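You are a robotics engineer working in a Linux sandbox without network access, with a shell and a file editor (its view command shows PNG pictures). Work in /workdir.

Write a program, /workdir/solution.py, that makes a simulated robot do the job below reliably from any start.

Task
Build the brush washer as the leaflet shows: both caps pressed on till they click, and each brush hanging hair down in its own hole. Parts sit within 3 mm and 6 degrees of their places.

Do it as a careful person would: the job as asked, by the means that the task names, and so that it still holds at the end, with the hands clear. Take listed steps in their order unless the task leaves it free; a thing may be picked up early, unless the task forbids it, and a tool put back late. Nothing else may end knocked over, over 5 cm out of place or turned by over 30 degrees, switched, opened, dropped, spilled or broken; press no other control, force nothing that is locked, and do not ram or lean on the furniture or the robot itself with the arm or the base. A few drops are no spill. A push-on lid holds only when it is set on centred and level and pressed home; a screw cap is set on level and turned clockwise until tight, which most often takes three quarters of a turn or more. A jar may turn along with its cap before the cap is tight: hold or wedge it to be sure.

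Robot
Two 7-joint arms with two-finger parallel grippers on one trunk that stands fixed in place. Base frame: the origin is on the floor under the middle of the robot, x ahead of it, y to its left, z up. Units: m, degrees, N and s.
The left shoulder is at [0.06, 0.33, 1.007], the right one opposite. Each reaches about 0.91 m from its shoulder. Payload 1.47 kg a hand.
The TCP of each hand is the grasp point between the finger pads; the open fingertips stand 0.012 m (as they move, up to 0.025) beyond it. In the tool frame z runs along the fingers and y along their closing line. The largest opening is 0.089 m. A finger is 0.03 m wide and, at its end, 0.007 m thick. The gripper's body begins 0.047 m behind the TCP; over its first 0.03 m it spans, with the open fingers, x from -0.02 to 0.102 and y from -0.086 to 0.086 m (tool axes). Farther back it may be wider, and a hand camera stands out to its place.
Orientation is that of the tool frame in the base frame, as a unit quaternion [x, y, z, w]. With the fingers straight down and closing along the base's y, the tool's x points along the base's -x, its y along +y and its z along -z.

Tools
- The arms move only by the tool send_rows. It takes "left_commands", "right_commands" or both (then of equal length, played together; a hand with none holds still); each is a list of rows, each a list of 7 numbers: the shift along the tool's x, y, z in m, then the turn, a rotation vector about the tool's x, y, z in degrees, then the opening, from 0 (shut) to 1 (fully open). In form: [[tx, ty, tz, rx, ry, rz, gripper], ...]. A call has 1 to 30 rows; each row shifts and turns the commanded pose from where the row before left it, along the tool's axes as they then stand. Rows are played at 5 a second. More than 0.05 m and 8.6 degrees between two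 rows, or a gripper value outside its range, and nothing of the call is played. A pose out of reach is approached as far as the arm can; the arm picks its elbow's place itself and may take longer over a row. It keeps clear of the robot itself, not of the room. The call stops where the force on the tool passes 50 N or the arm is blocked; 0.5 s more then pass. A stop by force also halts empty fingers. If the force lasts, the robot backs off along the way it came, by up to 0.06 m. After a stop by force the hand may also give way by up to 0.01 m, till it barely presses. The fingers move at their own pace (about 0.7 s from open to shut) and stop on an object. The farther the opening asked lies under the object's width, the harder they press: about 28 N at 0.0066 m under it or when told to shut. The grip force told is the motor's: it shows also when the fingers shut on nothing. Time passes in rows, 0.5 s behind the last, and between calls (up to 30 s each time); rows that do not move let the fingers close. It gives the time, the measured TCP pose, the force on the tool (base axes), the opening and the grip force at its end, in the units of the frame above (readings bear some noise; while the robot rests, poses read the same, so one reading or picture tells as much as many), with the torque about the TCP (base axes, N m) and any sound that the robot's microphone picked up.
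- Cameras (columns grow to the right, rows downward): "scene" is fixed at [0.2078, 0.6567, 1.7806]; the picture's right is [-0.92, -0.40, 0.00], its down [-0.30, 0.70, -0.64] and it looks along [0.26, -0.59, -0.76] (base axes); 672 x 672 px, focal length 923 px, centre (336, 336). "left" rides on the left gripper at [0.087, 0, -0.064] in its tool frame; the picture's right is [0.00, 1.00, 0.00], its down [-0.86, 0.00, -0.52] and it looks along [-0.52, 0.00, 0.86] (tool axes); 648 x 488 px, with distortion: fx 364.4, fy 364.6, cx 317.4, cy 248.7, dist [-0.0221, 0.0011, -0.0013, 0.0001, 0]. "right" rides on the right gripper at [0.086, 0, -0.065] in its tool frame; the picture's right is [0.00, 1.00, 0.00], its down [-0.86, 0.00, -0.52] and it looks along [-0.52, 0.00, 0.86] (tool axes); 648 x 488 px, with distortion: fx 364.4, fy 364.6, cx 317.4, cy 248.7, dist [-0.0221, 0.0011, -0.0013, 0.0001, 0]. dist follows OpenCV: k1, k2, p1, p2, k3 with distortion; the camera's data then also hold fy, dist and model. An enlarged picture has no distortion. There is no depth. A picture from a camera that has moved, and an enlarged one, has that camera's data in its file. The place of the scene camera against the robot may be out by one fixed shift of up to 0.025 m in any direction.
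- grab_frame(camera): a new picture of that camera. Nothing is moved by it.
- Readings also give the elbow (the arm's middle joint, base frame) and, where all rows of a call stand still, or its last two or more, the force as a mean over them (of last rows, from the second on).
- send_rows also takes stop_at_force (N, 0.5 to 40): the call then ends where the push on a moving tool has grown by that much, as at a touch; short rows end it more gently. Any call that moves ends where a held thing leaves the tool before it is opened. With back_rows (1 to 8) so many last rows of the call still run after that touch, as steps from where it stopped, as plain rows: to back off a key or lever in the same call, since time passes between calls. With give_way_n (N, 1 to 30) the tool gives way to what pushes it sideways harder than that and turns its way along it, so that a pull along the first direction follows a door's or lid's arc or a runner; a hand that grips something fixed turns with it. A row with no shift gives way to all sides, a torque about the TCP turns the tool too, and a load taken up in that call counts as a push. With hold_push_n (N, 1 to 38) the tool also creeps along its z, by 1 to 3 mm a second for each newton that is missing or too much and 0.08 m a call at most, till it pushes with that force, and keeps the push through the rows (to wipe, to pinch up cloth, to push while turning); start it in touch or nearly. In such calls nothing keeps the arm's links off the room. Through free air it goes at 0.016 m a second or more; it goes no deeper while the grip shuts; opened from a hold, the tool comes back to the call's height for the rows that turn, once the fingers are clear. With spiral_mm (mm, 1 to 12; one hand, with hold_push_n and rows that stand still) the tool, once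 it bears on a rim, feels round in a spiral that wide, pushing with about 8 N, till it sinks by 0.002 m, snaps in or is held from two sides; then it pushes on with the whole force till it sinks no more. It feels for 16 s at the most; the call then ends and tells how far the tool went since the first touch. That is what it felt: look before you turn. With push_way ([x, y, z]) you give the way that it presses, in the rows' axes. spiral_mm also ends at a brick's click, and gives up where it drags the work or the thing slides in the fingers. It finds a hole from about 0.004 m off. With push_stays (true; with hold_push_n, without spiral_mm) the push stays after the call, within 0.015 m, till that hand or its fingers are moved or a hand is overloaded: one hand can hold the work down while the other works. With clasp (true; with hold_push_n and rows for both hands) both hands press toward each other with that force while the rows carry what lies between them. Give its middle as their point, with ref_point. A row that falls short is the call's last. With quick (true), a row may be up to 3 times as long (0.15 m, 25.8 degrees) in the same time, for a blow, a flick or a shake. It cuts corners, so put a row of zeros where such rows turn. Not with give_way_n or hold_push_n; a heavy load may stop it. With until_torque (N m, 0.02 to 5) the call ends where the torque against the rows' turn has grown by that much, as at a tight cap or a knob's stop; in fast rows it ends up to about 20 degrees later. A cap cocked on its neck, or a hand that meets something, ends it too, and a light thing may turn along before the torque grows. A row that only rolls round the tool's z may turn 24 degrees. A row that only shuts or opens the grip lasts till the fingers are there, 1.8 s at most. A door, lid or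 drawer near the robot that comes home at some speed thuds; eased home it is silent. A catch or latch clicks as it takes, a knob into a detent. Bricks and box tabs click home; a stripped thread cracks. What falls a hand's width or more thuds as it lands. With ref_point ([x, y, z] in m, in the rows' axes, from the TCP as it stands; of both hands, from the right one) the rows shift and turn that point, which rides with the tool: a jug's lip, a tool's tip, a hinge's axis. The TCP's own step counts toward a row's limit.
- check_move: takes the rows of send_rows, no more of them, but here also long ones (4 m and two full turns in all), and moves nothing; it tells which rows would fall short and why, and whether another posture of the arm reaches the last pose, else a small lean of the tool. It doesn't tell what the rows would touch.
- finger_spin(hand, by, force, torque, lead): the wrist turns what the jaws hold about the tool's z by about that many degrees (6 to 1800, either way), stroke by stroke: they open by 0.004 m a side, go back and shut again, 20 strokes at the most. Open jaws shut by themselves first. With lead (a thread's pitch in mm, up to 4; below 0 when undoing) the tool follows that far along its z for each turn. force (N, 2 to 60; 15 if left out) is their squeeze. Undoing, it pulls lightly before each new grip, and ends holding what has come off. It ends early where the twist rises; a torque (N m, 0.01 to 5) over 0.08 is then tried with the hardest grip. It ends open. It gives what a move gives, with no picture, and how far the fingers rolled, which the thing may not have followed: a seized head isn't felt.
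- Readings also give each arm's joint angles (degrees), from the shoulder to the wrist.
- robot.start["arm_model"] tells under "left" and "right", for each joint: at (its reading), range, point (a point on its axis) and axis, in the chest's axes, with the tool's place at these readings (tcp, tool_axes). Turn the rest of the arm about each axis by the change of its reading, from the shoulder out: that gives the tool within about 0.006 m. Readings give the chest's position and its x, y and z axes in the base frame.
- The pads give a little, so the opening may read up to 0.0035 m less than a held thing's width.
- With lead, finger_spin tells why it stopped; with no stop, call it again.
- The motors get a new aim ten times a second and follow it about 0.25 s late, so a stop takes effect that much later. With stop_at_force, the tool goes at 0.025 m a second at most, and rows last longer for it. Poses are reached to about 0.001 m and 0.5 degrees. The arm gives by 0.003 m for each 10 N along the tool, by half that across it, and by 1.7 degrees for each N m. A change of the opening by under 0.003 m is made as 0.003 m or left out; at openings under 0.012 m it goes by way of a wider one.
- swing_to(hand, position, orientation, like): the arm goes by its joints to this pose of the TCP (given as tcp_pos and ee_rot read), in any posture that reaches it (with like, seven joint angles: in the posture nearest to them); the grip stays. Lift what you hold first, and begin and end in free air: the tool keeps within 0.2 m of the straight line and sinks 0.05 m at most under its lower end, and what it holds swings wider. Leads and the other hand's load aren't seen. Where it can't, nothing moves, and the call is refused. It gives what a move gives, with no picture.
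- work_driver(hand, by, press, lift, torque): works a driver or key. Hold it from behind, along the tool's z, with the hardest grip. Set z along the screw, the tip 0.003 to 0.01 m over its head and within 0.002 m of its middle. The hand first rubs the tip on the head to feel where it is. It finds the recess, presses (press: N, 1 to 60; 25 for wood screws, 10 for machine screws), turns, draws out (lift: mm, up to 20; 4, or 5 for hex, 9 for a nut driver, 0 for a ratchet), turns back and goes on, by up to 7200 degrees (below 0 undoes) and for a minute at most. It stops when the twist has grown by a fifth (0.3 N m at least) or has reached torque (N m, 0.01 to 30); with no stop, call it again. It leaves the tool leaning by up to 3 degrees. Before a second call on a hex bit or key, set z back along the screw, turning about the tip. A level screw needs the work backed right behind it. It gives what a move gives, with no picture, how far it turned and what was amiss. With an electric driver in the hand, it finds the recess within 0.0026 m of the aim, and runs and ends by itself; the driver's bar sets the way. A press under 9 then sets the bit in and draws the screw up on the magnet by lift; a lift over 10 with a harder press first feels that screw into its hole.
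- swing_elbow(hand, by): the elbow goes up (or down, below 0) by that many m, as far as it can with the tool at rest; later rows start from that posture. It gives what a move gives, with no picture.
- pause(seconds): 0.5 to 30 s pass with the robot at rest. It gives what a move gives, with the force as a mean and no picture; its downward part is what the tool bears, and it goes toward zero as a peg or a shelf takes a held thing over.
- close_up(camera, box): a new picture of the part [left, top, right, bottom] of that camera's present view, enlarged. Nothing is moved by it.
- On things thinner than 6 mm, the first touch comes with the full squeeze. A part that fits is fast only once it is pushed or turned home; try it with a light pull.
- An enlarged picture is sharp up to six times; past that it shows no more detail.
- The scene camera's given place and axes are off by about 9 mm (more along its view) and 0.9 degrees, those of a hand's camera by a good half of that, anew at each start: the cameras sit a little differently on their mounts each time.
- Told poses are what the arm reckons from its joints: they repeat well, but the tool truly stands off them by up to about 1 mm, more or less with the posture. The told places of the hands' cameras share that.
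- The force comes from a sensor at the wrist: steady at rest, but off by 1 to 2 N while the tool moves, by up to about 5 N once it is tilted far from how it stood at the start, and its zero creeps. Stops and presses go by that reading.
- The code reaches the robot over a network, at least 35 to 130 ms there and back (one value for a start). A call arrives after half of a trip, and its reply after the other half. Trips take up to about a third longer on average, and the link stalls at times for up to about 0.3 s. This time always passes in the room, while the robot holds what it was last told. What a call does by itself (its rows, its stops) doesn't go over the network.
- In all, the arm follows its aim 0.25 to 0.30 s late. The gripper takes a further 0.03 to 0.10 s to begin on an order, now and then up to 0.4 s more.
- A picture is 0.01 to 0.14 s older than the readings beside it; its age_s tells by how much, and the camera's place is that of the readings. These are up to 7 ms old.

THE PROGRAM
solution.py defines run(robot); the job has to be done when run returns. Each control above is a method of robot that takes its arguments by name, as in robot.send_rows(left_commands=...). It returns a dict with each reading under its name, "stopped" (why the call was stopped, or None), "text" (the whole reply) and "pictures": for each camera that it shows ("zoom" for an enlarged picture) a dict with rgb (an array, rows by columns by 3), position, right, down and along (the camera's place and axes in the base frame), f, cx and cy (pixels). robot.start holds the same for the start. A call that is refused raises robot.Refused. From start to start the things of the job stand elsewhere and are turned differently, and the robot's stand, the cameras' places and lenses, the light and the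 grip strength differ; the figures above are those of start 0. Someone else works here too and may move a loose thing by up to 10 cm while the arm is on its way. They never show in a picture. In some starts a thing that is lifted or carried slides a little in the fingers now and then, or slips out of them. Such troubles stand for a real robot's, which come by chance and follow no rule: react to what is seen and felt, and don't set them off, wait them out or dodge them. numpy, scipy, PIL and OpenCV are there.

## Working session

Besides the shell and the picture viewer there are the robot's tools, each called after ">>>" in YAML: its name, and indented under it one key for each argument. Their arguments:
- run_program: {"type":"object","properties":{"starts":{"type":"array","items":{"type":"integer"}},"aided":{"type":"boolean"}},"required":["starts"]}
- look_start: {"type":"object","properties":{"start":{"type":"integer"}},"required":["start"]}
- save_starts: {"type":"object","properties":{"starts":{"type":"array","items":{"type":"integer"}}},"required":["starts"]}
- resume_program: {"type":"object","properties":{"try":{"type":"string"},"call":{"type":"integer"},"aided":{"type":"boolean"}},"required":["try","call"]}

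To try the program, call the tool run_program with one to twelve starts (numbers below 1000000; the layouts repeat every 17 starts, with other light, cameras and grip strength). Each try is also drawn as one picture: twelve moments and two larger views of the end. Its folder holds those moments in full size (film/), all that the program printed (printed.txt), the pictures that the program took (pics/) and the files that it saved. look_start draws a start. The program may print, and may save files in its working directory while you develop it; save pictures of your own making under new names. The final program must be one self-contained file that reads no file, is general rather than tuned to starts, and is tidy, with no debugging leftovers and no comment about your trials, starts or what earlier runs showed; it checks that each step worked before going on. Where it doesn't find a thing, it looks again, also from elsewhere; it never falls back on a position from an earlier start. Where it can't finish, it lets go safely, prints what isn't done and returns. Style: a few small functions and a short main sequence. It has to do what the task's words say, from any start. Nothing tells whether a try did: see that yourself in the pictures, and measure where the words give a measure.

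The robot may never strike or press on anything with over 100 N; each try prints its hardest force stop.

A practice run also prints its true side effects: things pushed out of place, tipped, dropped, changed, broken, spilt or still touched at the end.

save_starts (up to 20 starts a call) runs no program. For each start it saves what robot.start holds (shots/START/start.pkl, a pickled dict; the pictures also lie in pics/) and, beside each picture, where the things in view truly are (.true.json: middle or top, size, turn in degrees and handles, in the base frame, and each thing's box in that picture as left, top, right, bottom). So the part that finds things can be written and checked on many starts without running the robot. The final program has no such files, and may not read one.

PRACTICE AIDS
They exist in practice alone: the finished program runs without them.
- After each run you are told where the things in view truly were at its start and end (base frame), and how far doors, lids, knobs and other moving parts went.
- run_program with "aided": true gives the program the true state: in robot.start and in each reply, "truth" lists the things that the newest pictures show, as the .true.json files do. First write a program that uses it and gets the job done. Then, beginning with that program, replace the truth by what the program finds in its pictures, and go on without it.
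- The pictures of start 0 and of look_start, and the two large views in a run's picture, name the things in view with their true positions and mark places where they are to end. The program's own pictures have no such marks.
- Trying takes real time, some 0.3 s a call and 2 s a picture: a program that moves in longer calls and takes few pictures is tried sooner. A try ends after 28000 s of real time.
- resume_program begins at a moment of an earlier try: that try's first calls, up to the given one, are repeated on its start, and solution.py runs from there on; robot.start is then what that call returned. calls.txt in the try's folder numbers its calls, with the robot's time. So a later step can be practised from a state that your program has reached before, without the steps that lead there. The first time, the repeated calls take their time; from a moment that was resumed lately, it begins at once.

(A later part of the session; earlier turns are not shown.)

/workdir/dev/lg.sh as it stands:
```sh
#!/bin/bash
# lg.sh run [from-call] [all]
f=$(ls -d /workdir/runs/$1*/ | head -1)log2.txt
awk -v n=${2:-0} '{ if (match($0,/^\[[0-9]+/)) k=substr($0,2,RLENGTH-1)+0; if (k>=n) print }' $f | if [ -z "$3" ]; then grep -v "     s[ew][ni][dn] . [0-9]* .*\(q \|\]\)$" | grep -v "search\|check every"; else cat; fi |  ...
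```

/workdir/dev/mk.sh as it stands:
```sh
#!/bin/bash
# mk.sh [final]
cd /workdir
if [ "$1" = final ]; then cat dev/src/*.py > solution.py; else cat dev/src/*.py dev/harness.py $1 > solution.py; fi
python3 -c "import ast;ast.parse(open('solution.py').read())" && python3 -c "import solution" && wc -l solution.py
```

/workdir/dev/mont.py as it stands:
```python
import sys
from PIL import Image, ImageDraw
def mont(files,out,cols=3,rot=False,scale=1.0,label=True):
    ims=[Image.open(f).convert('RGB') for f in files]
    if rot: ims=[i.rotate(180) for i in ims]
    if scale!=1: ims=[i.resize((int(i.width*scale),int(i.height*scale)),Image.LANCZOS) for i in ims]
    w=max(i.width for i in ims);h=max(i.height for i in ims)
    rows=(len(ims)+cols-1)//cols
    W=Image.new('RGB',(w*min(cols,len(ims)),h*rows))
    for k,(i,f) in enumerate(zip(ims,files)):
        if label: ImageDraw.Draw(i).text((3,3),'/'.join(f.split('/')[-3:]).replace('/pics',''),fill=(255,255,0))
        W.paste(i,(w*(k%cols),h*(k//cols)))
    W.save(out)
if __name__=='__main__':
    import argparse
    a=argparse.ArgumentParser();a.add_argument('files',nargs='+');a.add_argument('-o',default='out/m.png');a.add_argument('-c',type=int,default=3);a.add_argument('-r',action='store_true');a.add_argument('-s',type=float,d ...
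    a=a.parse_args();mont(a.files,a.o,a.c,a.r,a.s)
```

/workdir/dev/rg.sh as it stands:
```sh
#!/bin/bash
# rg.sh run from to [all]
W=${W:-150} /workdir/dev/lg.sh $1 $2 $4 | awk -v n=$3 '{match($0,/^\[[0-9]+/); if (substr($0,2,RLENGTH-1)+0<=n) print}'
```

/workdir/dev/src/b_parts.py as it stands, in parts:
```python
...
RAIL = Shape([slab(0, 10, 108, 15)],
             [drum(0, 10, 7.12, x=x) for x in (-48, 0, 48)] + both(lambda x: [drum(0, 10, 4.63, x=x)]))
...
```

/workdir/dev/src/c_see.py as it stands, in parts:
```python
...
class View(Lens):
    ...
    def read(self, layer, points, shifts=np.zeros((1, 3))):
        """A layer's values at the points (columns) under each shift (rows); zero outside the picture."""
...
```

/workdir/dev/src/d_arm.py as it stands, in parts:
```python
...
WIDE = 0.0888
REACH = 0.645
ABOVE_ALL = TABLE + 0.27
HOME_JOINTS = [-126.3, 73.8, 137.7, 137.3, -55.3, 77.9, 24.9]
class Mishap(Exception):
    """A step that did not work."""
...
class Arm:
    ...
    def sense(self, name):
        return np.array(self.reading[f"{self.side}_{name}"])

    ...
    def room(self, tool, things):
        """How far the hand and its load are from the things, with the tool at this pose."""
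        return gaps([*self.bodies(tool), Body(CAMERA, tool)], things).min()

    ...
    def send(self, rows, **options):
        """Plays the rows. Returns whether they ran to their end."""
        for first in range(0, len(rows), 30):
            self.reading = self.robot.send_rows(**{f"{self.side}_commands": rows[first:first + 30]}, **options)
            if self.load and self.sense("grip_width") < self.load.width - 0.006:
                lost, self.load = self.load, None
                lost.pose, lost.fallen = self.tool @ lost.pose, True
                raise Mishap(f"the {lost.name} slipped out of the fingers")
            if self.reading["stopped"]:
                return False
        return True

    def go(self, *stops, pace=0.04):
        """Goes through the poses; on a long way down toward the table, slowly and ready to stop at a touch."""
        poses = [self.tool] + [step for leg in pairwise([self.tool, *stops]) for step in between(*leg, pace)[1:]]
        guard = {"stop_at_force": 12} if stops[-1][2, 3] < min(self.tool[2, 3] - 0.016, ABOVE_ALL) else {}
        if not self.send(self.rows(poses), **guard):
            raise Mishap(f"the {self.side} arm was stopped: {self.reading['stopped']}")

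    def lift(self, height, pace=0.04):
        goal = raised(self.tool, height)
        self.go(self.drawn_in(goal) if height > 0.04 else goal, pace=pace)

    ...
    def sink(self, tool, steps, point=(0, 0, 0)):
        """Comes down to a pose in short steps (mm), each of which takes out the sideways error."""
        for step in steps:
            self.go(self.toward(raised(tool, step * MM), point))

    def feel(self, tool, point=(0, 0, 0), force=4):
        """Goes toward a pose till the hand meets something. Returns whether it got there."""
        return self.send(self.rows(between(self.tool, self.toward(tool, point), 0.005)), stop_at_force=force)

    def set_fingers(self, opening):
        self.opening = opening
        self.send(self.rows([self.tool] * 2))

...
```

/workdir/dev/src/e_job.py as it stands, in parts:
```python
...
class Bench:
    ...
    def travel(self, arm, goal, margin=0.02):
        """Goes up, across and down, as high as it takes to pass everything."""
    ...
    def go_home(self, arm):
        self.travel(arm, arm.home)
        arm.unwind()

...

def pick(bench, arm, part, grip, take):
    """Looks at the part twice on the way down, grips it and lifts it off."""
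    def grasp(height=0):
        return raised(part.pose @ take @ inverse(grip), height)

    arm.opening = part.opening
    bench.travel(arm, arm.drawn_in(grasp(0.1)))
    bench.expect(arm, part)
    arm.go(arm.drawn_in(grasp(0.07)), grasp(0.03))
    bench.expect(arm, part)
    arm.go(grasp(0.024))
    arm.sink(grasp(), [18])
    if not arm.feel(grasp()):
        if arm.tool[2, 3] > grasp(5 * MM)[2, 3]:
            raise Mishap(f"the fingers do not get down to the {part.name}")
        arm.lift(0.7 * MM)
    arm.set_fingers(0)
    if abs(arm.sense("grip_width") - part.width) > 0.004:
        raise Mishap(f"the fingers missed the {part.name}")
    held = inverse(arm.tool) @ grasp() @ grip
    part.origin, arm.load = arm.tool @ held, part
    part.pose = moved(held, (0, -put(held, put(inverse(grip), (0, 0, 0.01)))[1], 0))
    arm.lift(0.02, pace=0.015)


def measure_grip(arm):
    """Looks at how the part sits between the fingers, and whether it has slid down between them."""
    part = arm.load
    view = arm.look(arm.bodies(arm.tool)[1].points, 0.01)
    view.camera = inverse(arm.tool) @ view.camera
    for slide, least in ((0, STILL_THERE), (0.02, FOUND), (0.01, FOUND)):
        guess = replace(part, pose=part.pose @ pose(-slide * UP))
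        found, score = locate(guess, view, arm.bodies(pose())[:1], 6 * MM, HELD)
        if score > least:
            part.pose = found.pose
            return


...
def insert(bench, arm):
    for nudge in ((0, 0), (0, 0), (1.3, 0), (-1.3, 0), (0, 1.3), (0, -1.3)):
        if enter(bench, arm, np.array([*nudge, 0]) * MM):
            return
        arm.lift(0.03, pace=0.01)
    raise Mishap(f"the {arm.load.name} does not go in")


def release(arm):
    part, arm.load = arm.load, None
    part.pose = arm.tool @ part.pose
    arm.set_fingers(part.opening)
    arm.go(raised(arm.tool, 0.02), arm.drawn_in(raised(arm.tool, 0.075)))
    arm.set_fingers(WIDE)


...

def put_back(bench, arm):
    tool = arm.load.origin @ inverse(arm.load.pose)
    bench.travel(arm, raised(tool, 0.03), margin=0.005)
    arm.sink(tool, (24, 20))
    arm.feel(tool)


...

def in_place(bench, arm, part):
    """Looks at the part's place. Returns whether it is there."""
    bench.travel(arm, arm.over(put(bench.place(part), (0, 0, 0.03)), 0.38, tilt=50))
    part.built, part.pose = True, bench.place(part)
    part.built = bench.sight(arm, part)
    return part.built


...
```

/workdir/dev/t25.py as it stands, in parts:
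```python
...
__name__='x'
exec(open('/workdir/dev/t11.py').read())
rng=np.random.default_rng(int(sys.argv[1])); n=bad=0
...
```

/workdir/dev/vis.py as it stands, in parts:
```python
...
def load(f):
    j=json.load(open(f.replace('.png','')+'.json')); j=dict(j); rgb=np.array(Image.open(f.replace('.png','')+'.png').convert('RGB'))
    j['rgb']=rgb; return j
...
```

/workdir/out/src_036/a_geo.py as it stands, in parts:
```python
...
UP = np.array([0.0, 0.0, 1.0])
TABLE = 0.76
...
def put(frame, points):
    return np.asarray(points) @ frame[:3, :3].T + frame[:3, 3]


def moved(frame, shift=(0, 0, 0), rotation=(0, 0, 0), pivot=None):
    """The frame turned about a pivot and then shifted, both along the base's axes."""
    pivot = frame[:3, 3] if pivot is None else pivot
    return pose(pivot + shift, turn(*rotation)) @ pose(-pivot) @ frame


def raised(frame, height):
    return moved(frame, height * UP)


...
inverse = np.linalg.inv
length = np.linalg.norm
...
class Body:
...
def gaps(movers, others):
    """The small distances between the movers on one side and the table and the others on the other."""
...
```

```bash
cd /workdir && grep -n -E "MISHAP|DROP|PLAN|TRI" runs/038_start148/log2.txt | cut -c1-220 | tail -30; W=200 dev/rg.sh 038_start148 660 700 all | cut -c1-220
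```

```text
118:[164 200s] DROPPLAN {'post': 2, 'pink brush': 2}
122:[166 203s] MISHAP the pot slipped out of the fingers
139:[187 234s] TRI pot 0.65 at [610.2 191.3 764.1] axis [-0.0, -0.01, 1.0] err [0.  1.1 0.1] tilt 0 2.5s
158:[209 262s] TRI pot 0.65 at [610.  191.3 764. ] axis [-0.0, -0.01, 1.0] err [-0.1  1.1  0. ] tilt 0 1.9s
162:[212 267s] PLAN pot right grip [0] head 45 roll -0.00 ext 0.565 crowd 0.0; head 31 roll 0.00 ext 0.379 crowd 0.0; 5.6s
195:[246 321s] PLAN sieve right grip [0] head 33 roll 0.00 ext 0.503 crowd 0.0; head 32 roll 0.00 ext 0.375 crowd 1.7; 3.0s
229:[280 374s] PLAN post left grip [1] head -15 roll 0.00 ext 0.416 crowd 0.0; head -44 roll -0.00 ext 0.591 crowd 0.0; 7.4s
242:[293 404s] DROP post 0 of 4
245:[295 406s] MISHAP the post slipped out of the fingers
268:[322 443s] TRI post 0.40 at [ 652.4 -377.8  781.9] axis [-0.14, 0.99, -0.02] err [-0.1  5.9 -1.1] tilt 89 2.3s
279:[336 465s] TRI post 0.51 at [ 630.1 -226.8  778.4] axis [0.15, -0.99, 0.01] err [ 0.8 -0.4 -1.6] tilt 89 3.3s
295:[351 483s] PLAN post right grip [4] head -81 roll 0.00 ext 0.524 crowd 1.8; head -14 roll -0.00 ext 0.356 crowd 0.0; 4.0s
329:[386 542s] PLAN post left grip [0] head -15 roll 0.00 ext 0.470 crowd 0.0; head -29 roll 0.00 ext 0.507 crowd 0.0; 7.1s
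361:[419 590s] PLAN rail right grip [0] head 85 roll 0.00 ext 0.596 crowd 3.5; head 91 roll 0.00 ext 0.565 crowd 0.0; 2.4s
403:[460 648s] PLAN cap right grip [0] head 25 roll 0.00 ext 0.476 crowd 2.5; head 16 roll -0.00 ext 0.384 crowd 0.4; 3.7s
456:[513 727s] PLAN cap left grip [0] head -21 roll 0.00 ext 0.478 crowd 2.4; head -29 roll -0.00 ext 0.479 crowd 0.5; 5.7s
510:[567 811s] PLAN orange brush right grip [0] head 265 roll 0.00 ext 0.522 crowd 3.4; head 1 roll -0.00 ext 0.378 crowd 0.2; 1.9s
544:[601 868s] PLAN teal brush right grip [0] head 265 roll -0.00 ext 0.564 crowd 3.2; head 1 roll -0.00 ext 0.360 crowd 0.3; 1.3s
578:[635 924s] PLAN pink brush right grip [1] head 265 roll -0.00 ext 0.474 crowd 2.4; head -8 roll -0.00 ext 0.346 crowd 0.2; 2.6s
591:[648 956s] DROP pink brush 0 of 1
594:[650 958s] MISHAP the pink brush slipped out of the fingers
612:[672 997s] TRI pink brush 0.77 at [ 706.  -129.8  794.5] axis [-0.78, -0.63, -0.08] err [-0.4 -1.3  2.7] tilt 94 6.2s
616:[675 1005s] PLAN pink brush right grip [0] head 219 roll -0.00 ext 0.405 crowd 1.0; head -8 roll -0.00 ext 0.351 crowd 0.3; 7.7s
648:[712 1067s] MISHAP the rail is not in its place
649:[712 1067s] MISHAP the right arm has no free way
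762:[833 1211s] MISHAP the pink brush is nowhere to be seen
835:[914 1310s] MISHAP the pink brush is nowhere to be seen
940:[1027 1441s] MISHAP the pink brush is nowhere to be seen
1049:[1144 1575s] MISHAP the pink brush is nowhere to be seen
1055:[1149 1583s] MISHAP the pink brush could not be put on
[660 978s] search pink brush 6.7s [ 709.6 -132.4 775.2] [ 707.6 -128.9 793.5] [ 709.6 -129.8 786. ] [ 530.9 -267.1 786. ] [ 532.9 -269.6 775.2] [ 529. -266.2 793.5] [ 525. -270.1 793.5] [ 723.4 -113.8
[662 982s] see pink brush 0.61 at [ 709.3 -132.9 775.2] moved [-0.3 -0.6 0. ] [ 0. -0. -0.1] err [ 0.7 -1.9 -4.2] tilt 94
[662 982s] see pink brush 0.72 at [ 708.2 -128.3 792.5] moved [-1.4 4. 17.3] [ 3.4 -4.4 1.3] err [0.8 1. 4.6] tilt 94
[663 986s] send r 10 [ 491.3 -88.5 1083. ] F [0.5, -0.6, 0.7] w 88.7 0 q [-80, 6, 134, 116, -61, 79, 109]
[664 987s] send r 1 [ 492.1 -89.6 1074.9] F [0.2, -0.3, 0.9] w 88.7 0 q 
[667 992s] send r 14 [ 555.1 -343.2 1076.2] F [-0.3, 0.4, 1.4] w 88.7 0 q [-91, 92, 115, 118, -49, 66, -35]
[668 993s] send r 1 [ 555. -343.4 1074.8] F [-0.8, 0.4, 1.1] w 88.7 0 q 
[671 996s] send r 8 [ 587.5 -86.1 1083.8] F [-0.6, 0.7, 0.8] w 88.7 0 q [-58, 40, 103, 109, -56, 57, 35]
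[672 997s] send r 1 [ 588.1 -87.1 1081.5] F [-0.3, -0.3, 0.6] w 88.7 0 q 
[672 997s] TRI pink brush 0.77 at [ 706. -129.8 794.5] axis [-0.78, -0.63, -0.08] err [-0.4 -1.3 2.7] tilt 94 6.2s
[673 1004s] send r 11 [ 419. -449.2 1098.9] F [-0.5, 1.0, 0.2] w 88.7 0 q [-122, 78, 138, 137, -59, 82, 27]
[674 1005s] send r 1 [ 420.2 -450.3 1100.9] F [-0.3, 0.0, 0.7] w 88.7 0 q 
[675 1005s] check every row is in reach
[675 1005s] PLAN pink brush right grip [0] head 219 roll -0.00 ext 0.405 crowd 1.0; head -8 roll -0.00 ext 0.351 crowd 0.3; 7.7s
[676 1013s] send r 20 [ 599.4 -218.3 1101.7] F [0.2, -0.2, 0.5] w 29.6 0 q [-91, -3, 97, 100, 16, 64, 142]
[677 1022s] send r 6 [ 597.9 -218.6 898.7] F [-0.1, 0.6, 0.9] w 29.6 0 q 
[679 1023s] see pink brush 0.63 at [ 704.6 -131. 794.5] moved [-1.4 -1.2 -0. ] [-0. 0. -0.2] err [-2. -2.3 2.7] tilt 94
[680 1027s] send r 2 [ 596.5 -217.3 828.4] F [-0.3, 0.8, 1.0] w 29.6 0 q 
[682 1028s] see pink brush 0.42 at [ 702.4 -132.3 794.5] moved [-2.2 -1.3 -0. ] [-0. 0. 0.] err [-4.1 -3.6 2.7] tilt 94
[683 1029s] send r 1 [ 593.9 -219.5 823.6] F [-0.2, 0.3, 0.7] w 29.6 0 q 
[684 1030s] send r 1 [ 594.8 -219.9 816.9] F [0.1, 0.2, 0.8] w 29.6 0 q 
[685 1031s] send r 4 [ 594. -218.2 800.8] F [-0.6, 0.4, 1.7] w 29.6 0 q stopped in row 4 (right hand): 
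[686 1032s] send r 1 [ 594. -218.3 800.8] F [-0.4, 0.2, 1.4] w 29.6 0 q 
[687 1033s] send r 1 [ 594.5 -218.8 802. ] F [-0.5, 1.2, 2.1] w 11.6 28 q 
[688 1034s] send r 2 [ 593.6 -218.3 820.6] F [-0.2, 0.3, 0.3] w 11.6 28 q 
[688 1034s] VANT pink brush [-20. 120. 0.]
[689 1041s] send r 27 [ 625.4 -67.8 1116.2] F [0.2, -0.2, 1.2] w 11.6 28 q [-64, -17, 89, 116, -87, 26, 115] heard: thud, thud
[690 1042s] send r 1 [ 624.8 -67.9 1085.2] F [-0.3, -0.2, 0.9] w 11.6 28 q 
[692 1043s] see base 0.41 at [ 637. -141.9 760. ] moved [12. 1.1 -0. ] [ 0. 0. -2.5] err [11. 0.1 0. ] tilt 0
[692 1043s] see rail 0.09 at [ 668.3 -149.5 913. ] moved [-4.6 -7.3 -0. ] [-0. 0. 4.1] err [ 40.3 82.5 126. ] tilt 81
[693 1046s] send r 8 [ 598.4 -155. 1086. ] F [-0.2, -0.2, 0.9] w 11.6 28 q [-13, -6, 30, 115, 4, 40, -3]
[694 1048s] send r 1 [ 599. -153.4 1081.3] F [0.0, 0.3, 0.8] w 11.6 28 q 
[696 1049s] search base 1.5s [ 627.3 -142.6 760. ] [676.4 -54.3 760. ]
[698 1052s] see base 0.53 at [ 627.1 -142.6 760. ] moved [-0.2 0. 0. ] [ 0. 0. -0.2] err [ 1.1 -0.6 0. ] tilt 0
[700 1053s] see base 0.23 at [676.4 -51.4 760. ] moved [-0. 2.9 -0. ] [-0. -0. -1.7] err [50.4 90.6 -0. ] tilt 0
[700 1053s] VANT pink brush [-20. 120. 0.]
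```

```bash
cd /workdir && ls runs/038_start148 | head -20; ls runs/038_start148/film; ls runs/038_start148 | grep -E "^v6[5-9]"
```

```text
calls.txt
film
film.png
fits.pkl
log2.txt
pics
printed.txt
solution.py
state152.pkl
state245.pkl
state279.pkl
state385.pkl
state418.pkl
state459.pkl
state512.pkl
state566.pkl
state600.pkl
state634.pkl
tris.pkl
v010_base.jpg
00_0s.png
01_55s.png
02_89s.png
03_148s.png
04_241s.png
05_377s.png
06_525s.png
07_727s.png
08_898s.png
09_1105s.png
10_1292s.png
11_1583s.png
v662_pink_brush.jpg
v672_tri0.jpg
v672_tri1.jpg
v672_tri2.jpg
v679_pink_brush.jpg
v682_pink_brush.jpg
v692_base.jpg
v692_rail.jpg
v698_base.jpg
```

```bash
cd /workdir && python3 dev/mont.py runs/038_start148/v672_tri0.jpg runs/038_start148/v672_tri1.jpg runs/038_start148/v672_tri2.jpg runs/038_start148/v682_pink_brush.jpg -c 2 -s 0.8 -o out/a.png; W=200 dev/rg.sh 038_start148 700 716 all | cut -c1-220
```

```text
[700 1053s] see base 0.23 at [676.4 -51.4 760. ] moved [-0. 2.9 -0. ] [-0. -0. -1.7] err [50.4 90.6 -0. ] tilt 0
[700 1053s] VANT pink brush [-20. 120. 0.]
[701 1056s] send r 8 [ 627.2 -67. 1100.6] F [-0.2, 0.0, 1.0] w 11.6 28 q [-38, 10, 78, 117, -104, 52, 114]
[702 1057s] send r 1 [ 625. -66.4 1083.9] F [-0.1, 0.0, 1.0] w 11.6 28 q 
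[704 1058s] see base 0.17 at [ 635.4 -142.2 760. ] moved [ 8.3 0.4 -0. ] [ 0. 0. -0.9] err [ 9.4 -0.2 0. ] tilt 0
[704 1058s] see rail 0.10 at [ 666.6 -146.8 913. ] moved [ 3.5 -5.1 0. ] [-0. -0. 4.5] err [ 38.6 85.2 126. ] tilt 81
[705 1061s] send r 8 [ 589.7 -155.5 1099.9] F [-0.3, 0.2, 0.6] w 11.6 28 q [-8, -8, 25, 115, 5, 41, -4]
[706 1062s] send r 1 [ 589.7 -155. 1081.5] F [-0.6, 0.3, 1.0] w 11.6 27 q 
[708 1063s] search base 2.0s [ 627.3 -143.1 760. ] [676.9 -50.8 760. ]
[710 1066s] see base 0.48 at [ 627.3 -142.9 760. ] moved [ 0. 0.1 -0. ] [0. 0. 0.2] err [ 1.3 -0.9 0. ] tilt 0
[712 1067s] see base 0.20 at [676.8 -50.9 760. ] moved [-0.1 -0.1 -0. ] [ 0. -0. 0.1] err [50.8 91.1 0. ] tilt 0
[712 1067s] MISHAP the rail is not in its place
[712 1067s] MISHAP the right arm has no free way
[713 1069s] send r 1 [ 589.8 -155.3 1081. ] F [-0.1, -0.1, 0.8] w 29.6 0 q heard: thud
[714 1070s] send r 3 [ 589.6 -156. 1155.5] F [-0.1, 0.2, 0.9] w 29.6 0 q heard: thud, thud
[715 1071s] send r 1 [ 589.9 -155.4 1156.1] F [-0.6, 0.1, 1.2] w 88.7 0 q 
[716 1072s] send r 1 [ 589.9 -155.4 1156.1] F [-0.6, 0.1, 1.1] w 88.7 0 q 
```

View /workdir/out/a.png

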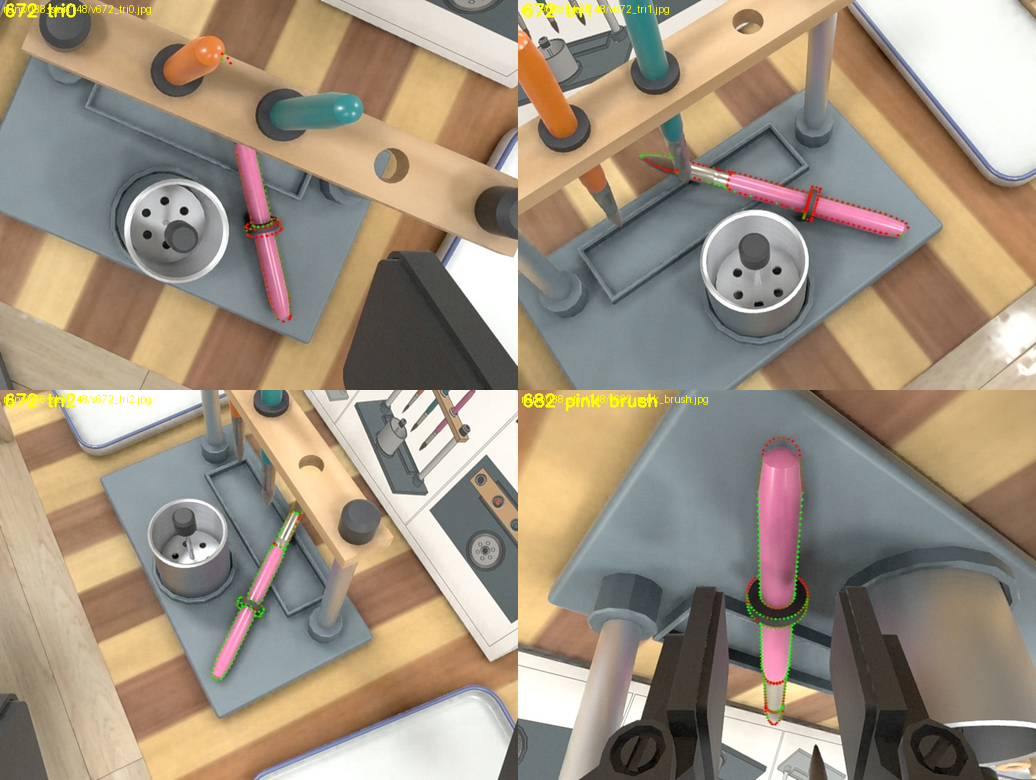

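```bash
cd /workdir && python3 - <<'E'
import glob,re
tot=0
for f in sorted(glob.glob('runs/0*/log2.txt')):
    L=open(f).read().split('\n'); run=f.split('/')[1]
    picks=sum('PLAN ' in l and 'DROPPLAN' not in l for l in L); tot+=picks
    for i,l in enumerate(L):
        if 'slipped' in l and 'MISHAP' in l and not any(' DROP ' in x for x in L[max(0,i-4):i]):
            prev=[x for x in L[max(0,i-3):i] if 'send' in x][-2:]
            print(run,l[:70],'|',*[re.sub(r'\s+',' ',p)[:90].split(' q')[0] for p in prev])
print(tot)
E
```

```text
021_start21 [240 333s] MISHAP the rail slipped out of the fingers | [239 327s] send r 2 [ 796. -389.2 815. ] F [-0.5, -0.3, -4.1] w 33.1 28 [240 333s] send r 29 [689.6 -74.6 988.1] F [-0.4, -0.5, 1.3] w 0.0 23
025_start112 [174 217s] MISHAP the post slipped out of the fingers | [173 214s] send l 2 [659.3 238.6 914.2] F [-0.1, 0.3, -0.7] w 14.1 28 [174 217s] send l 12 [ 569.6 -124.6 940.4] F [0.3, 0.3, -0.1] w 0.0 22
036_start124 [147 205s] MISHAP the pot slipped out of the fingers | [146 203s] send l 4 [ 612.1 -140.2 849.6] F [0.2, 0.5, -1.0] w 56.7 27 [147 205s] send l 3 [591.7 -82. 849.6] F [0.1, 0.3, -0.1] w 0.0 20
038_start145 [264 387s] MISHAP the rail slipped out of the fingers | [263 386s] send r 1 [ 763.4 -308. 795.3] F [0.3, 0.4, 0.0] w 30.4 27 [264 387s] send r 2 [ 763.7 -307.9 815.8] F [0.4, 0.0, -0.2] w 23.9 2
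038_start148 [166 203s] MISHAP the pot slipped out of the fingers | [165 201s] send l 2 [608.1 190.8 828.6] F [-0.3, -0.2, 0.7] w 57.2 25 [166 203s] send l 9 [602.6 139.8 906.9] F [-0.4, 0.0, -0.1] w 0.0 23
550
```

View /workdir/start0/pics/000_scene.png

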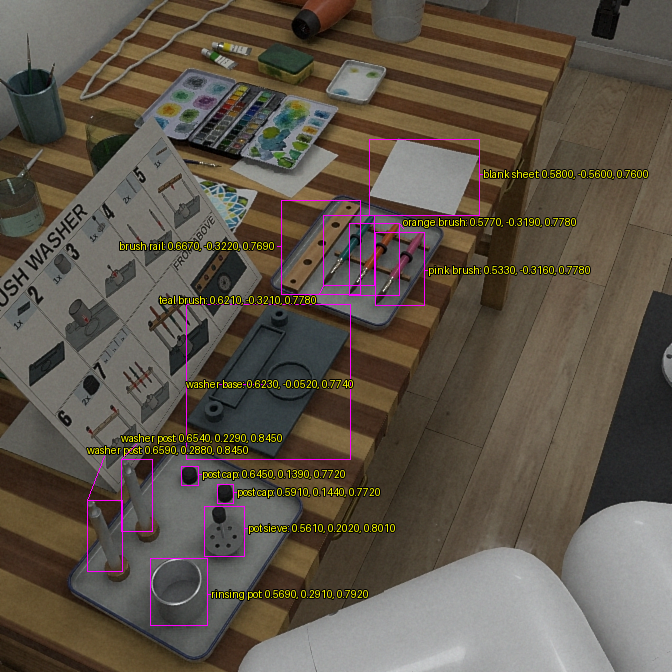

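```bash
cd /workdir && cat > /tmp/e1.py <<'E'
import sys; sys.path.insert(0,'/workdir/dev'); from ed import *
sub('d',('< self.load.width - 0.006:','< self.load.width - SQUEEZE:'),
 ('REACH = 0.645\n','SQUEEZE = 0.004\nREACH = 0.645\n'))
sub('e',('- part.width) > 0.004:','- part.width) > SQUEEZE:'),
('''    part.origin, arm.load = arm.tool @ held, part
    part.pose = moved(held, (0, -put(held, put(inverse(grip), (0, 0, 0.01)))[1], 0))
    arm.lift(0.02, pace=0.015)
''','''    part.origin, arm.load = arm.tool @ held, part
    part.pose = moved(held, (0, -put(held, put(inverse(grip), (0, 0, 0.01)))[1], 0))
    arm.lift(0.02, pace=0.015)


def back_out(bench, arm):
    """Draws a part that has fallen under the rail out from there, along its length."""
    part, rails = arm.load, [each for each in bench.parts if each.shape is RAIL and each.built]
    for far in np.arange(0, 0.16, 0.02):
        shift = far * part.origin[:3, 2] * (1, 1, 0)
        if min(arm.room(moved(arm.tool, shift + up * UP), rails) for up in np.arange(0.01, 0.2, 0.01)) > 0.008:
            part.origin = moved(part.origin, shift)
            return arm.go(moved(arm.tool, shift), pace=0.01)
    raise Mishap(f"the {part.name} is caught under the rail")
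'''),
('''    pick(bench, arm, part, grip, take)
    insert(bench, arm)
''','''    pick(bench, arm, part, grip, take)
    if part.fallen:
        back_out(bench, arm)
    insert(bench, arm)
'''))
cut('e','def put_back(','def in_place(','''def carry_back(bench, arm):
    tool = arm.load.origin @ inverse(arm.load.pose)
    bench.travel(arm, raised(tool, 0.04), margin=0.04)
    arm.sink(tool, (34, 30))


def set_down(arm):
    if arm.opening == 0 and arm.sense("grip_width") > SQUEEZE:
        arm.feel(raised(arm.tool, TABLE - arm.tool[2, 3]))


def withdraw(bench, arm):
    if arm.load:
        release(arm)
    if length(arm.tool[:3, 3] - arm.home[:3, 3]) > 0.01:
        arm.set_fingers(min(max(arm.opening, arm.sense("grip_width") + 0.01), WIDE))
        arm.lift(max(1 - arm.tool[2, 3], 0))
        arm.set_fingers(WIDE)
        bench.go_home(arm)


def let_go(bench):
    """Sets down what a hand still holds, if possible where it came from, and brings both hands home."""
    for arm in bench.arms:
        with suppress(*bench.troubles):
            if arm.load:
                carry_back(bench, arm)
        with suppress(*bench.troubles):
            set_down(arm)
        with suppress(*bench.troubles):
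            withdraw(bench, arm)


''')
E
python3 /tmp/e1.py && dev/mk.sh
```

```text
1305 solution.py
```

```bash
cd /workdir && cat > /tmp/e1.py <<'E'
import sys; sys.path.insert(0,'/workdir/dev'); from ed import *
cut('e','def back_out(','def measure_grip(','''def back_out(bench, arm):
    """Draws a part that has fallen under the rail out from there, along its length."""
    part, rails = arm.load, [each for each in bench.parts if each.shape is RAIL and each.built]
    for far in np.arange(0, 0.2, 0.02):
        shift = far * part.origin[:3, 2] * (1, 1, 0)
        way_up = [Body(part.shape, moved(part.origin, shift + up * UP)) for up in np.arange(0.02, 0.2, 0.01)]
        if gaps(way_up, rails).min() > 0.008:
            break
    if far and not arm.feel(moved(arm.tool, shift)):
        raise Mishap(f"the {part.name} is caught under the rail")
    part.origin = moved(part.origin, shift)


''')
E
python3 /tmp/e1.py && dev/mk.sh; for s in 146 150 151 152; do echo == $s; grep -E "MISHAP|DROP|TRI|PLAN" runs/038_start$s/log2.txt | cut -c1-170 | tail -12; done; sed -n 1,40p dev/t17.py; sed -n 1,30p dev/t11.py
```

```text
1307 solution.py
== 146
[934 1312s] TRI sieve 0.20 at [647.2  28.3 800.9] axis [-1.0, 0.03, -0.03] err [  22.3 -155.5   18.9] tilt 105 2.4s
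[970 1363s] TRI sieve 0.36 at [649.   29.1 754.7] axis [-1.0, 0.08, -0.05] err [  24.2 -152.8  -28.2] tilt 105 1.8s
[982 1381s] TRI sieve 0.22 at [ 489.2 -155.3  775.6] axis [0.02, 0.96, -0.27] err [ -98.1 -304.7  -15.5] tilt 105 2.0s
[1018 1431s] TRI sieve 0.29 at [440. -65. 768.] axis [1.0, -0.0, -0.02] err [-111.  -250.1  -13.6] tilt 105 2.0s
[1032 1453s] TRI sieve 0.34 at [437.5 -62.5 753.4] axis [1.0, 0.0, -0.03] err [-113.5 -247.5  -28.7] tilt 105 2.2s
[1060 1493s] TRI sieve 0.24 at [ 670.6 -178.5  761.2] axis [-0.0, -0.99, -0.12] err [  82.5 -400.2  -24.2] tilt 105 2.3s
[1090 1538s] TRI sieve 0.24 at [ 668.  -180.1  763.6] axis [-0.07, -0.99, -0.1] err [  77.4 -401.9  -21. ] tilt 105 2.7s
[1114 1570s] TRI sieve 0.22 at [ 713.5 -205.7  794.6] axis [-0.86, 0.06, -0.5] err [  93.6 -388.3   -4.9] tilt 105 2.3s
[1186 1672s] TRI sieve 0.29 at [ 574.4 -308.3  774.3] axis [1.0, -0.0, -0.03] err [  23.4 -493.5   -7.8] tilt 105 2.2s
[1224 1719s] TRI sieve 0.24 at [ 658.7 -439.1  785.8] axis [0.0, 1.0, 0.01] err [  70.8 -587.1    5.3] tilt 105 1.8s
[1234 1730s] MISHAP the sieve is nowhere to be seen
[1240 1745s] MISHAP the sieve could not be put on
== 150
[228 294s] TRI sieve 0.03 at [506.7 392.4 823.2] axis [0.06, -0.9, -0.42] err [-31.   53.   26.6] tilt 105 2.1s
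[258 338s] TRI sieve 0.55 at [505.2 299.  788.1] axis [0.95, 0.19, -0.24] err [ 0.4  0.1 -1.7] tilt 105 2.5s
[276 364s] MISHAP no hand can reach the sieve
[364 485s] TRI sieve 0.54 at [505.1 298.7 788.7] axis [0.95, 0.19, -0.24] err [ 0.3 -0.2 -1.2] tilt 105 3.1s
[384 512s] MISHAP no hand can reach the sieve
[496 661s] TRI sieve 0.46 at [505.6 297.6 791.6] axis [0.94, 0.2, -0.27] err [ 0.4 -0.8  0.6] tilt 105 2.8s
[516 686s] MISHAP no hand can reach the sieve
[604 819s] TRI sieve 0.53 at [505.1 299.1 788.3] axis [0.95, 0.19, -0.24] err [ 0.3  0.3 -1.5] tilt 105 2.9s
[624 847s] MISHAP no hand can reach the sieve
[708 968s] TRI sieve 0.53 at [505.3 298.8 788.5] axis [0.95, 0.19, -0.24] err [ 0.5 -0.2 -1.3] tilt 105 5.1s
[728 996s] MISHAP no hand can reach the sieve
[728 996s] MISHAP the sieve could not be put on
== 151
[913 1235s] TRI pot 0.14 at [615.4   5.5 762.2] axis [0.07, 0.01, 1.0] err [  32.3 -363.2   -2.9] tilt 90 2.0s
[925 1254s] TRI pot 0.17 at [618.6   7.  761.1] axis [0.0, -0.03, 1.0] err [  33.6 -362.8   -3.9] tilt 90 3.1s
[947 1286s] TRI pot 0.24 at [613.    5.2 773.1] axis [-0.24, -0.02, 0.97] err [  21.4 -364.5    7.4] tilt 90 2.5s
[959 1305s] TRI pot 0.20 at [616.2   5.5 768.8] axis [-0.22, -0.02, 0.97] err [  25.  -364.2    3. ] tilt 90 2.4s
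[979 1332s] TRI pot 0.27 at [619.1   7.  772.9] axis [-0.41, -0.12, 0.91] err [  22.7 -365.3    5.3] tilt 90 3.4s
[1001 1365s] TRI pot 0.17 at [ 573.1 -307.   849.4] axis [0.99, 0.01, -0.12] err [  15.9 -675.8   53. ] tilt 90 2.2s
[1013 1384s] TRI pot 0.21 at [620.1  -2.7 750.1] axis [-0.26, 0.01, 0.97] err [  27.8 -371.5  -15.8] tilt 90 1.9s
[1041 1416s] MISHAP the pot is nowhere to be seen
[1131 1527s] TRI pot 0.26 at [617.3   4.  759.6] axis [0.0, 0.4, 0.92] err [  32.3 -353.8   -7.7] tilt 90 2.1s
[1163 1569s] TRI pot 0.45 at [580.6 395.6 797.2] axis [0.14, -0.99, 0.02] err [-0.4 -1.1  4.7] tilt 90 2.5s
[1177 1588s] MISHAP no hand can reach the pot
[1177 1588s] MISHAP the pot could not be put on
== 152
[518 774s] TRI orange brush 0.74 at [622.2 -40.3 783.2] axis [-0.6, 0.8, 0.0] err [-0.1  1.2 -1.6] tilt 90 2.6s
[520 783s] MISHAP no hand can reach the orange brush
[560 837s] TRI orange brush 0.74 at [622.1 -40.7 783. ] axis [-0.6, 0.8, 0.0] err [-0.2  0.8 -1.5] tilt 90 3.1s
[562 845s] MISHAP no hand can reach the orange brush
[580 876s] TRI orange brush 0.29 at [495.2  -5.2 762.1] axis [1.0, -0.02, -0.02] err [ 12.1 -34.6 -24.4] tilt 90 2.2s
[594 896s] TRI orange brush 0.23 at [494.4 -18.7 752.7] axis [1.0, -0.0, 0.09] err [ 11.1 -46.8 -24.9] tilt 90 4.0s
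[622 937s] TRI orange brush 0.72 at [622.1 -40.8 783.1] axis [-0.6, 0.8, 0.0] err [-0.2  0.8 -1.5] tilt 90 6.6s
[624 945s] MISHAP no hand can reach the orange brush
[646 981s] TRI orange brush 0.24 at [491.6  26.9 758.7] axis [1.0, -0.01, 0.04] err [  8.6  -1.6 -22.9] tilt 90 4.1s
[670 1015s] TRI orange brush 0.72 at [622.  -40.9 783.2] axis [-0.6, 0.8, 0.01] err [-0.2  0.7 -1.2] tilt 90 3.9s
[672 1022s] MISHAP no hand can reach the orange brush
[672 1022s] MISHAP the orange brush could not be put on
"""offline fallen search: t17.py RUN STATE picno part_index side x y"""
from load import *
import json,time
from PIL import Image
run,state,pic,idx,side=sys.argv[1:6]; d=glob.glob(f'/workdir/runs/{run}*/')[0]
st=pickle.load(open(d+f'state{state}.pkl','rb')); base,trays,parts=kit()
for t,(p,s,b) in zip((base,*trays,*parts),st['things']): t.pose,t.seat,t.built=p,s,b
P=json.load(open(d+f'pics/{pic}_zoom.json')); P['rgb']=np.array(Image.open(d+f'pics/{pic}_zoom.png').convert('RGB'))
v=View(P,camera_pose(P)@st['arms'][int(side)][1]); v.rgb=P['rgb']
part=parts[int(idx)]; part.fallen=True; part.pose=None
B=Bench.__new__(Bench); B.base,B.trays,B.parts,B.arms=base,trays,parts,[]
others=B.things()
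t=time.time(); F=search(part,v,others,np.array([*v.eye[:2],TABLE]),B.floor); print(time.time()-t)
im=v.rgb.copy()
for i,f in enumerate(F):
    g,s=locate(f,v,others,.005); print(i,centre(f.name,f.pose)*1e3,round(f.pose[2,2],2),round(s,2))
    for p in v.pixels(put(f.pose,outline(f,v,others,3)[0])): cv2.circle(im,tuple(p.astype(int).tolist()),0,(255,0,0) if i else (0,255,0))
cv2.imwrite('/workdir/out/a.png',np.hstack([im[...,::-1],np.dstack([(v.likeness(part.colour,1.2)*255).astype(np.uint8)]*3)]))
if len(sys.argv)>6:
    st0=pickle.load(open(f"/workdir/shots/{int(d.split('start')[1][:-1])%17}/start.pkl",'rb'))
    class R: start=st0; Refused=KeyError
    B.arms=[Arm(R,'left'),Arm(R,'right')]; Arm.can_pass=lambda s,*a:True
    part.pose=F[int(sys.argv[6])].pose if len(sys.argv)==7 else pose(np.array(eval(sys.argv[7]))*MM,Rotation.align_vectors([eval(sys.argv[8])],[UP])[0].as_matrix())
    arm,g,take=plan(B,part); A,G=part.pose@take@inverse(g),B.place(part)@inverse(g)
    print(arm.side,[i for i,x in enumerate(part.grips) if x is g],crowding(B,part,A),crowding(B,part,G),A[:3,2],G[:3,2])
"""offline plan feasibility for all layouts"""
exec(open('/workdir/dev/vis.py').read())
NM={'washer base':'base','rinsing pot':'pot','pot sieve':'sieve','washer post':'post','post cap':'cap','brush rail':'rail'}
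def world(s):
    st=pickle.load(open(f'/workdir/shots/{s}/start.pkl','rb'))
    class R: start=st; Refused=KeyError
    bench=Bench(R); T=json.load(open(f'/workdir/shots/{s}/pics/000_scene.true.json')); T=T if isinstance(T,list) else T['things']
    for t in T:
        n=NM.get(t['name'],t['name'])
        for th in (bench.base,*bench.parts):
            if th.name==n and th.pose is None: th.pose=tpose(t); break
    return bench
Arm.can_pass=lambda s,*a:True
if __name__=='__main__':
  for s in (map(int,sys.argv[1:]) if sys.argv[1:] else range(17)):
    bench=world(s); out=[]
    if any(p.pose is None for p in bench.parts): print(s,'missing',[p.name for p in bench.parts if p.pose is None])
    rail=bench.parts[4]; pot=bench.parts[0]
    if rail.pose is not None:
        y=bearing(rail.pose[:,0]); bench.trays[1].pose=pose((*put(rail.pose,(0,-.065,0))[:2],TABLE),turn(0,0,y))
    if pot.pose is not None:
        y=bearing(pot.pose[:,0]); bench.trays[0].pose=pose((*put(pot.pose,(.061,.041,0))[:2],TABLE),turn(0,0,y))
    for part in bench.parts:
        if part.pose is not None:
            try:
                arm,gr,take=plan(bench,part)[:3]; A,B=part.pose@take@inverse(gr),bench.place(part)@inverse(gr)
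                out.append(f"{part.name[:4]} {arm.side[0]}{[i for i,g in enumerate(part.grips) if g is gr][0]} {arm.stretch(A):.2f}/{arm.stretch(B):.2f} c{crowding(bench,part,A):.0f}/{crowding(bench,part,B):.0f}".replace('0.','.'))
            except Mishap as m: out.append('**'+str(m))
        part.built,part.pose=True,bench.place(part)
    print(s,'|'.join(out),flush=True)
```

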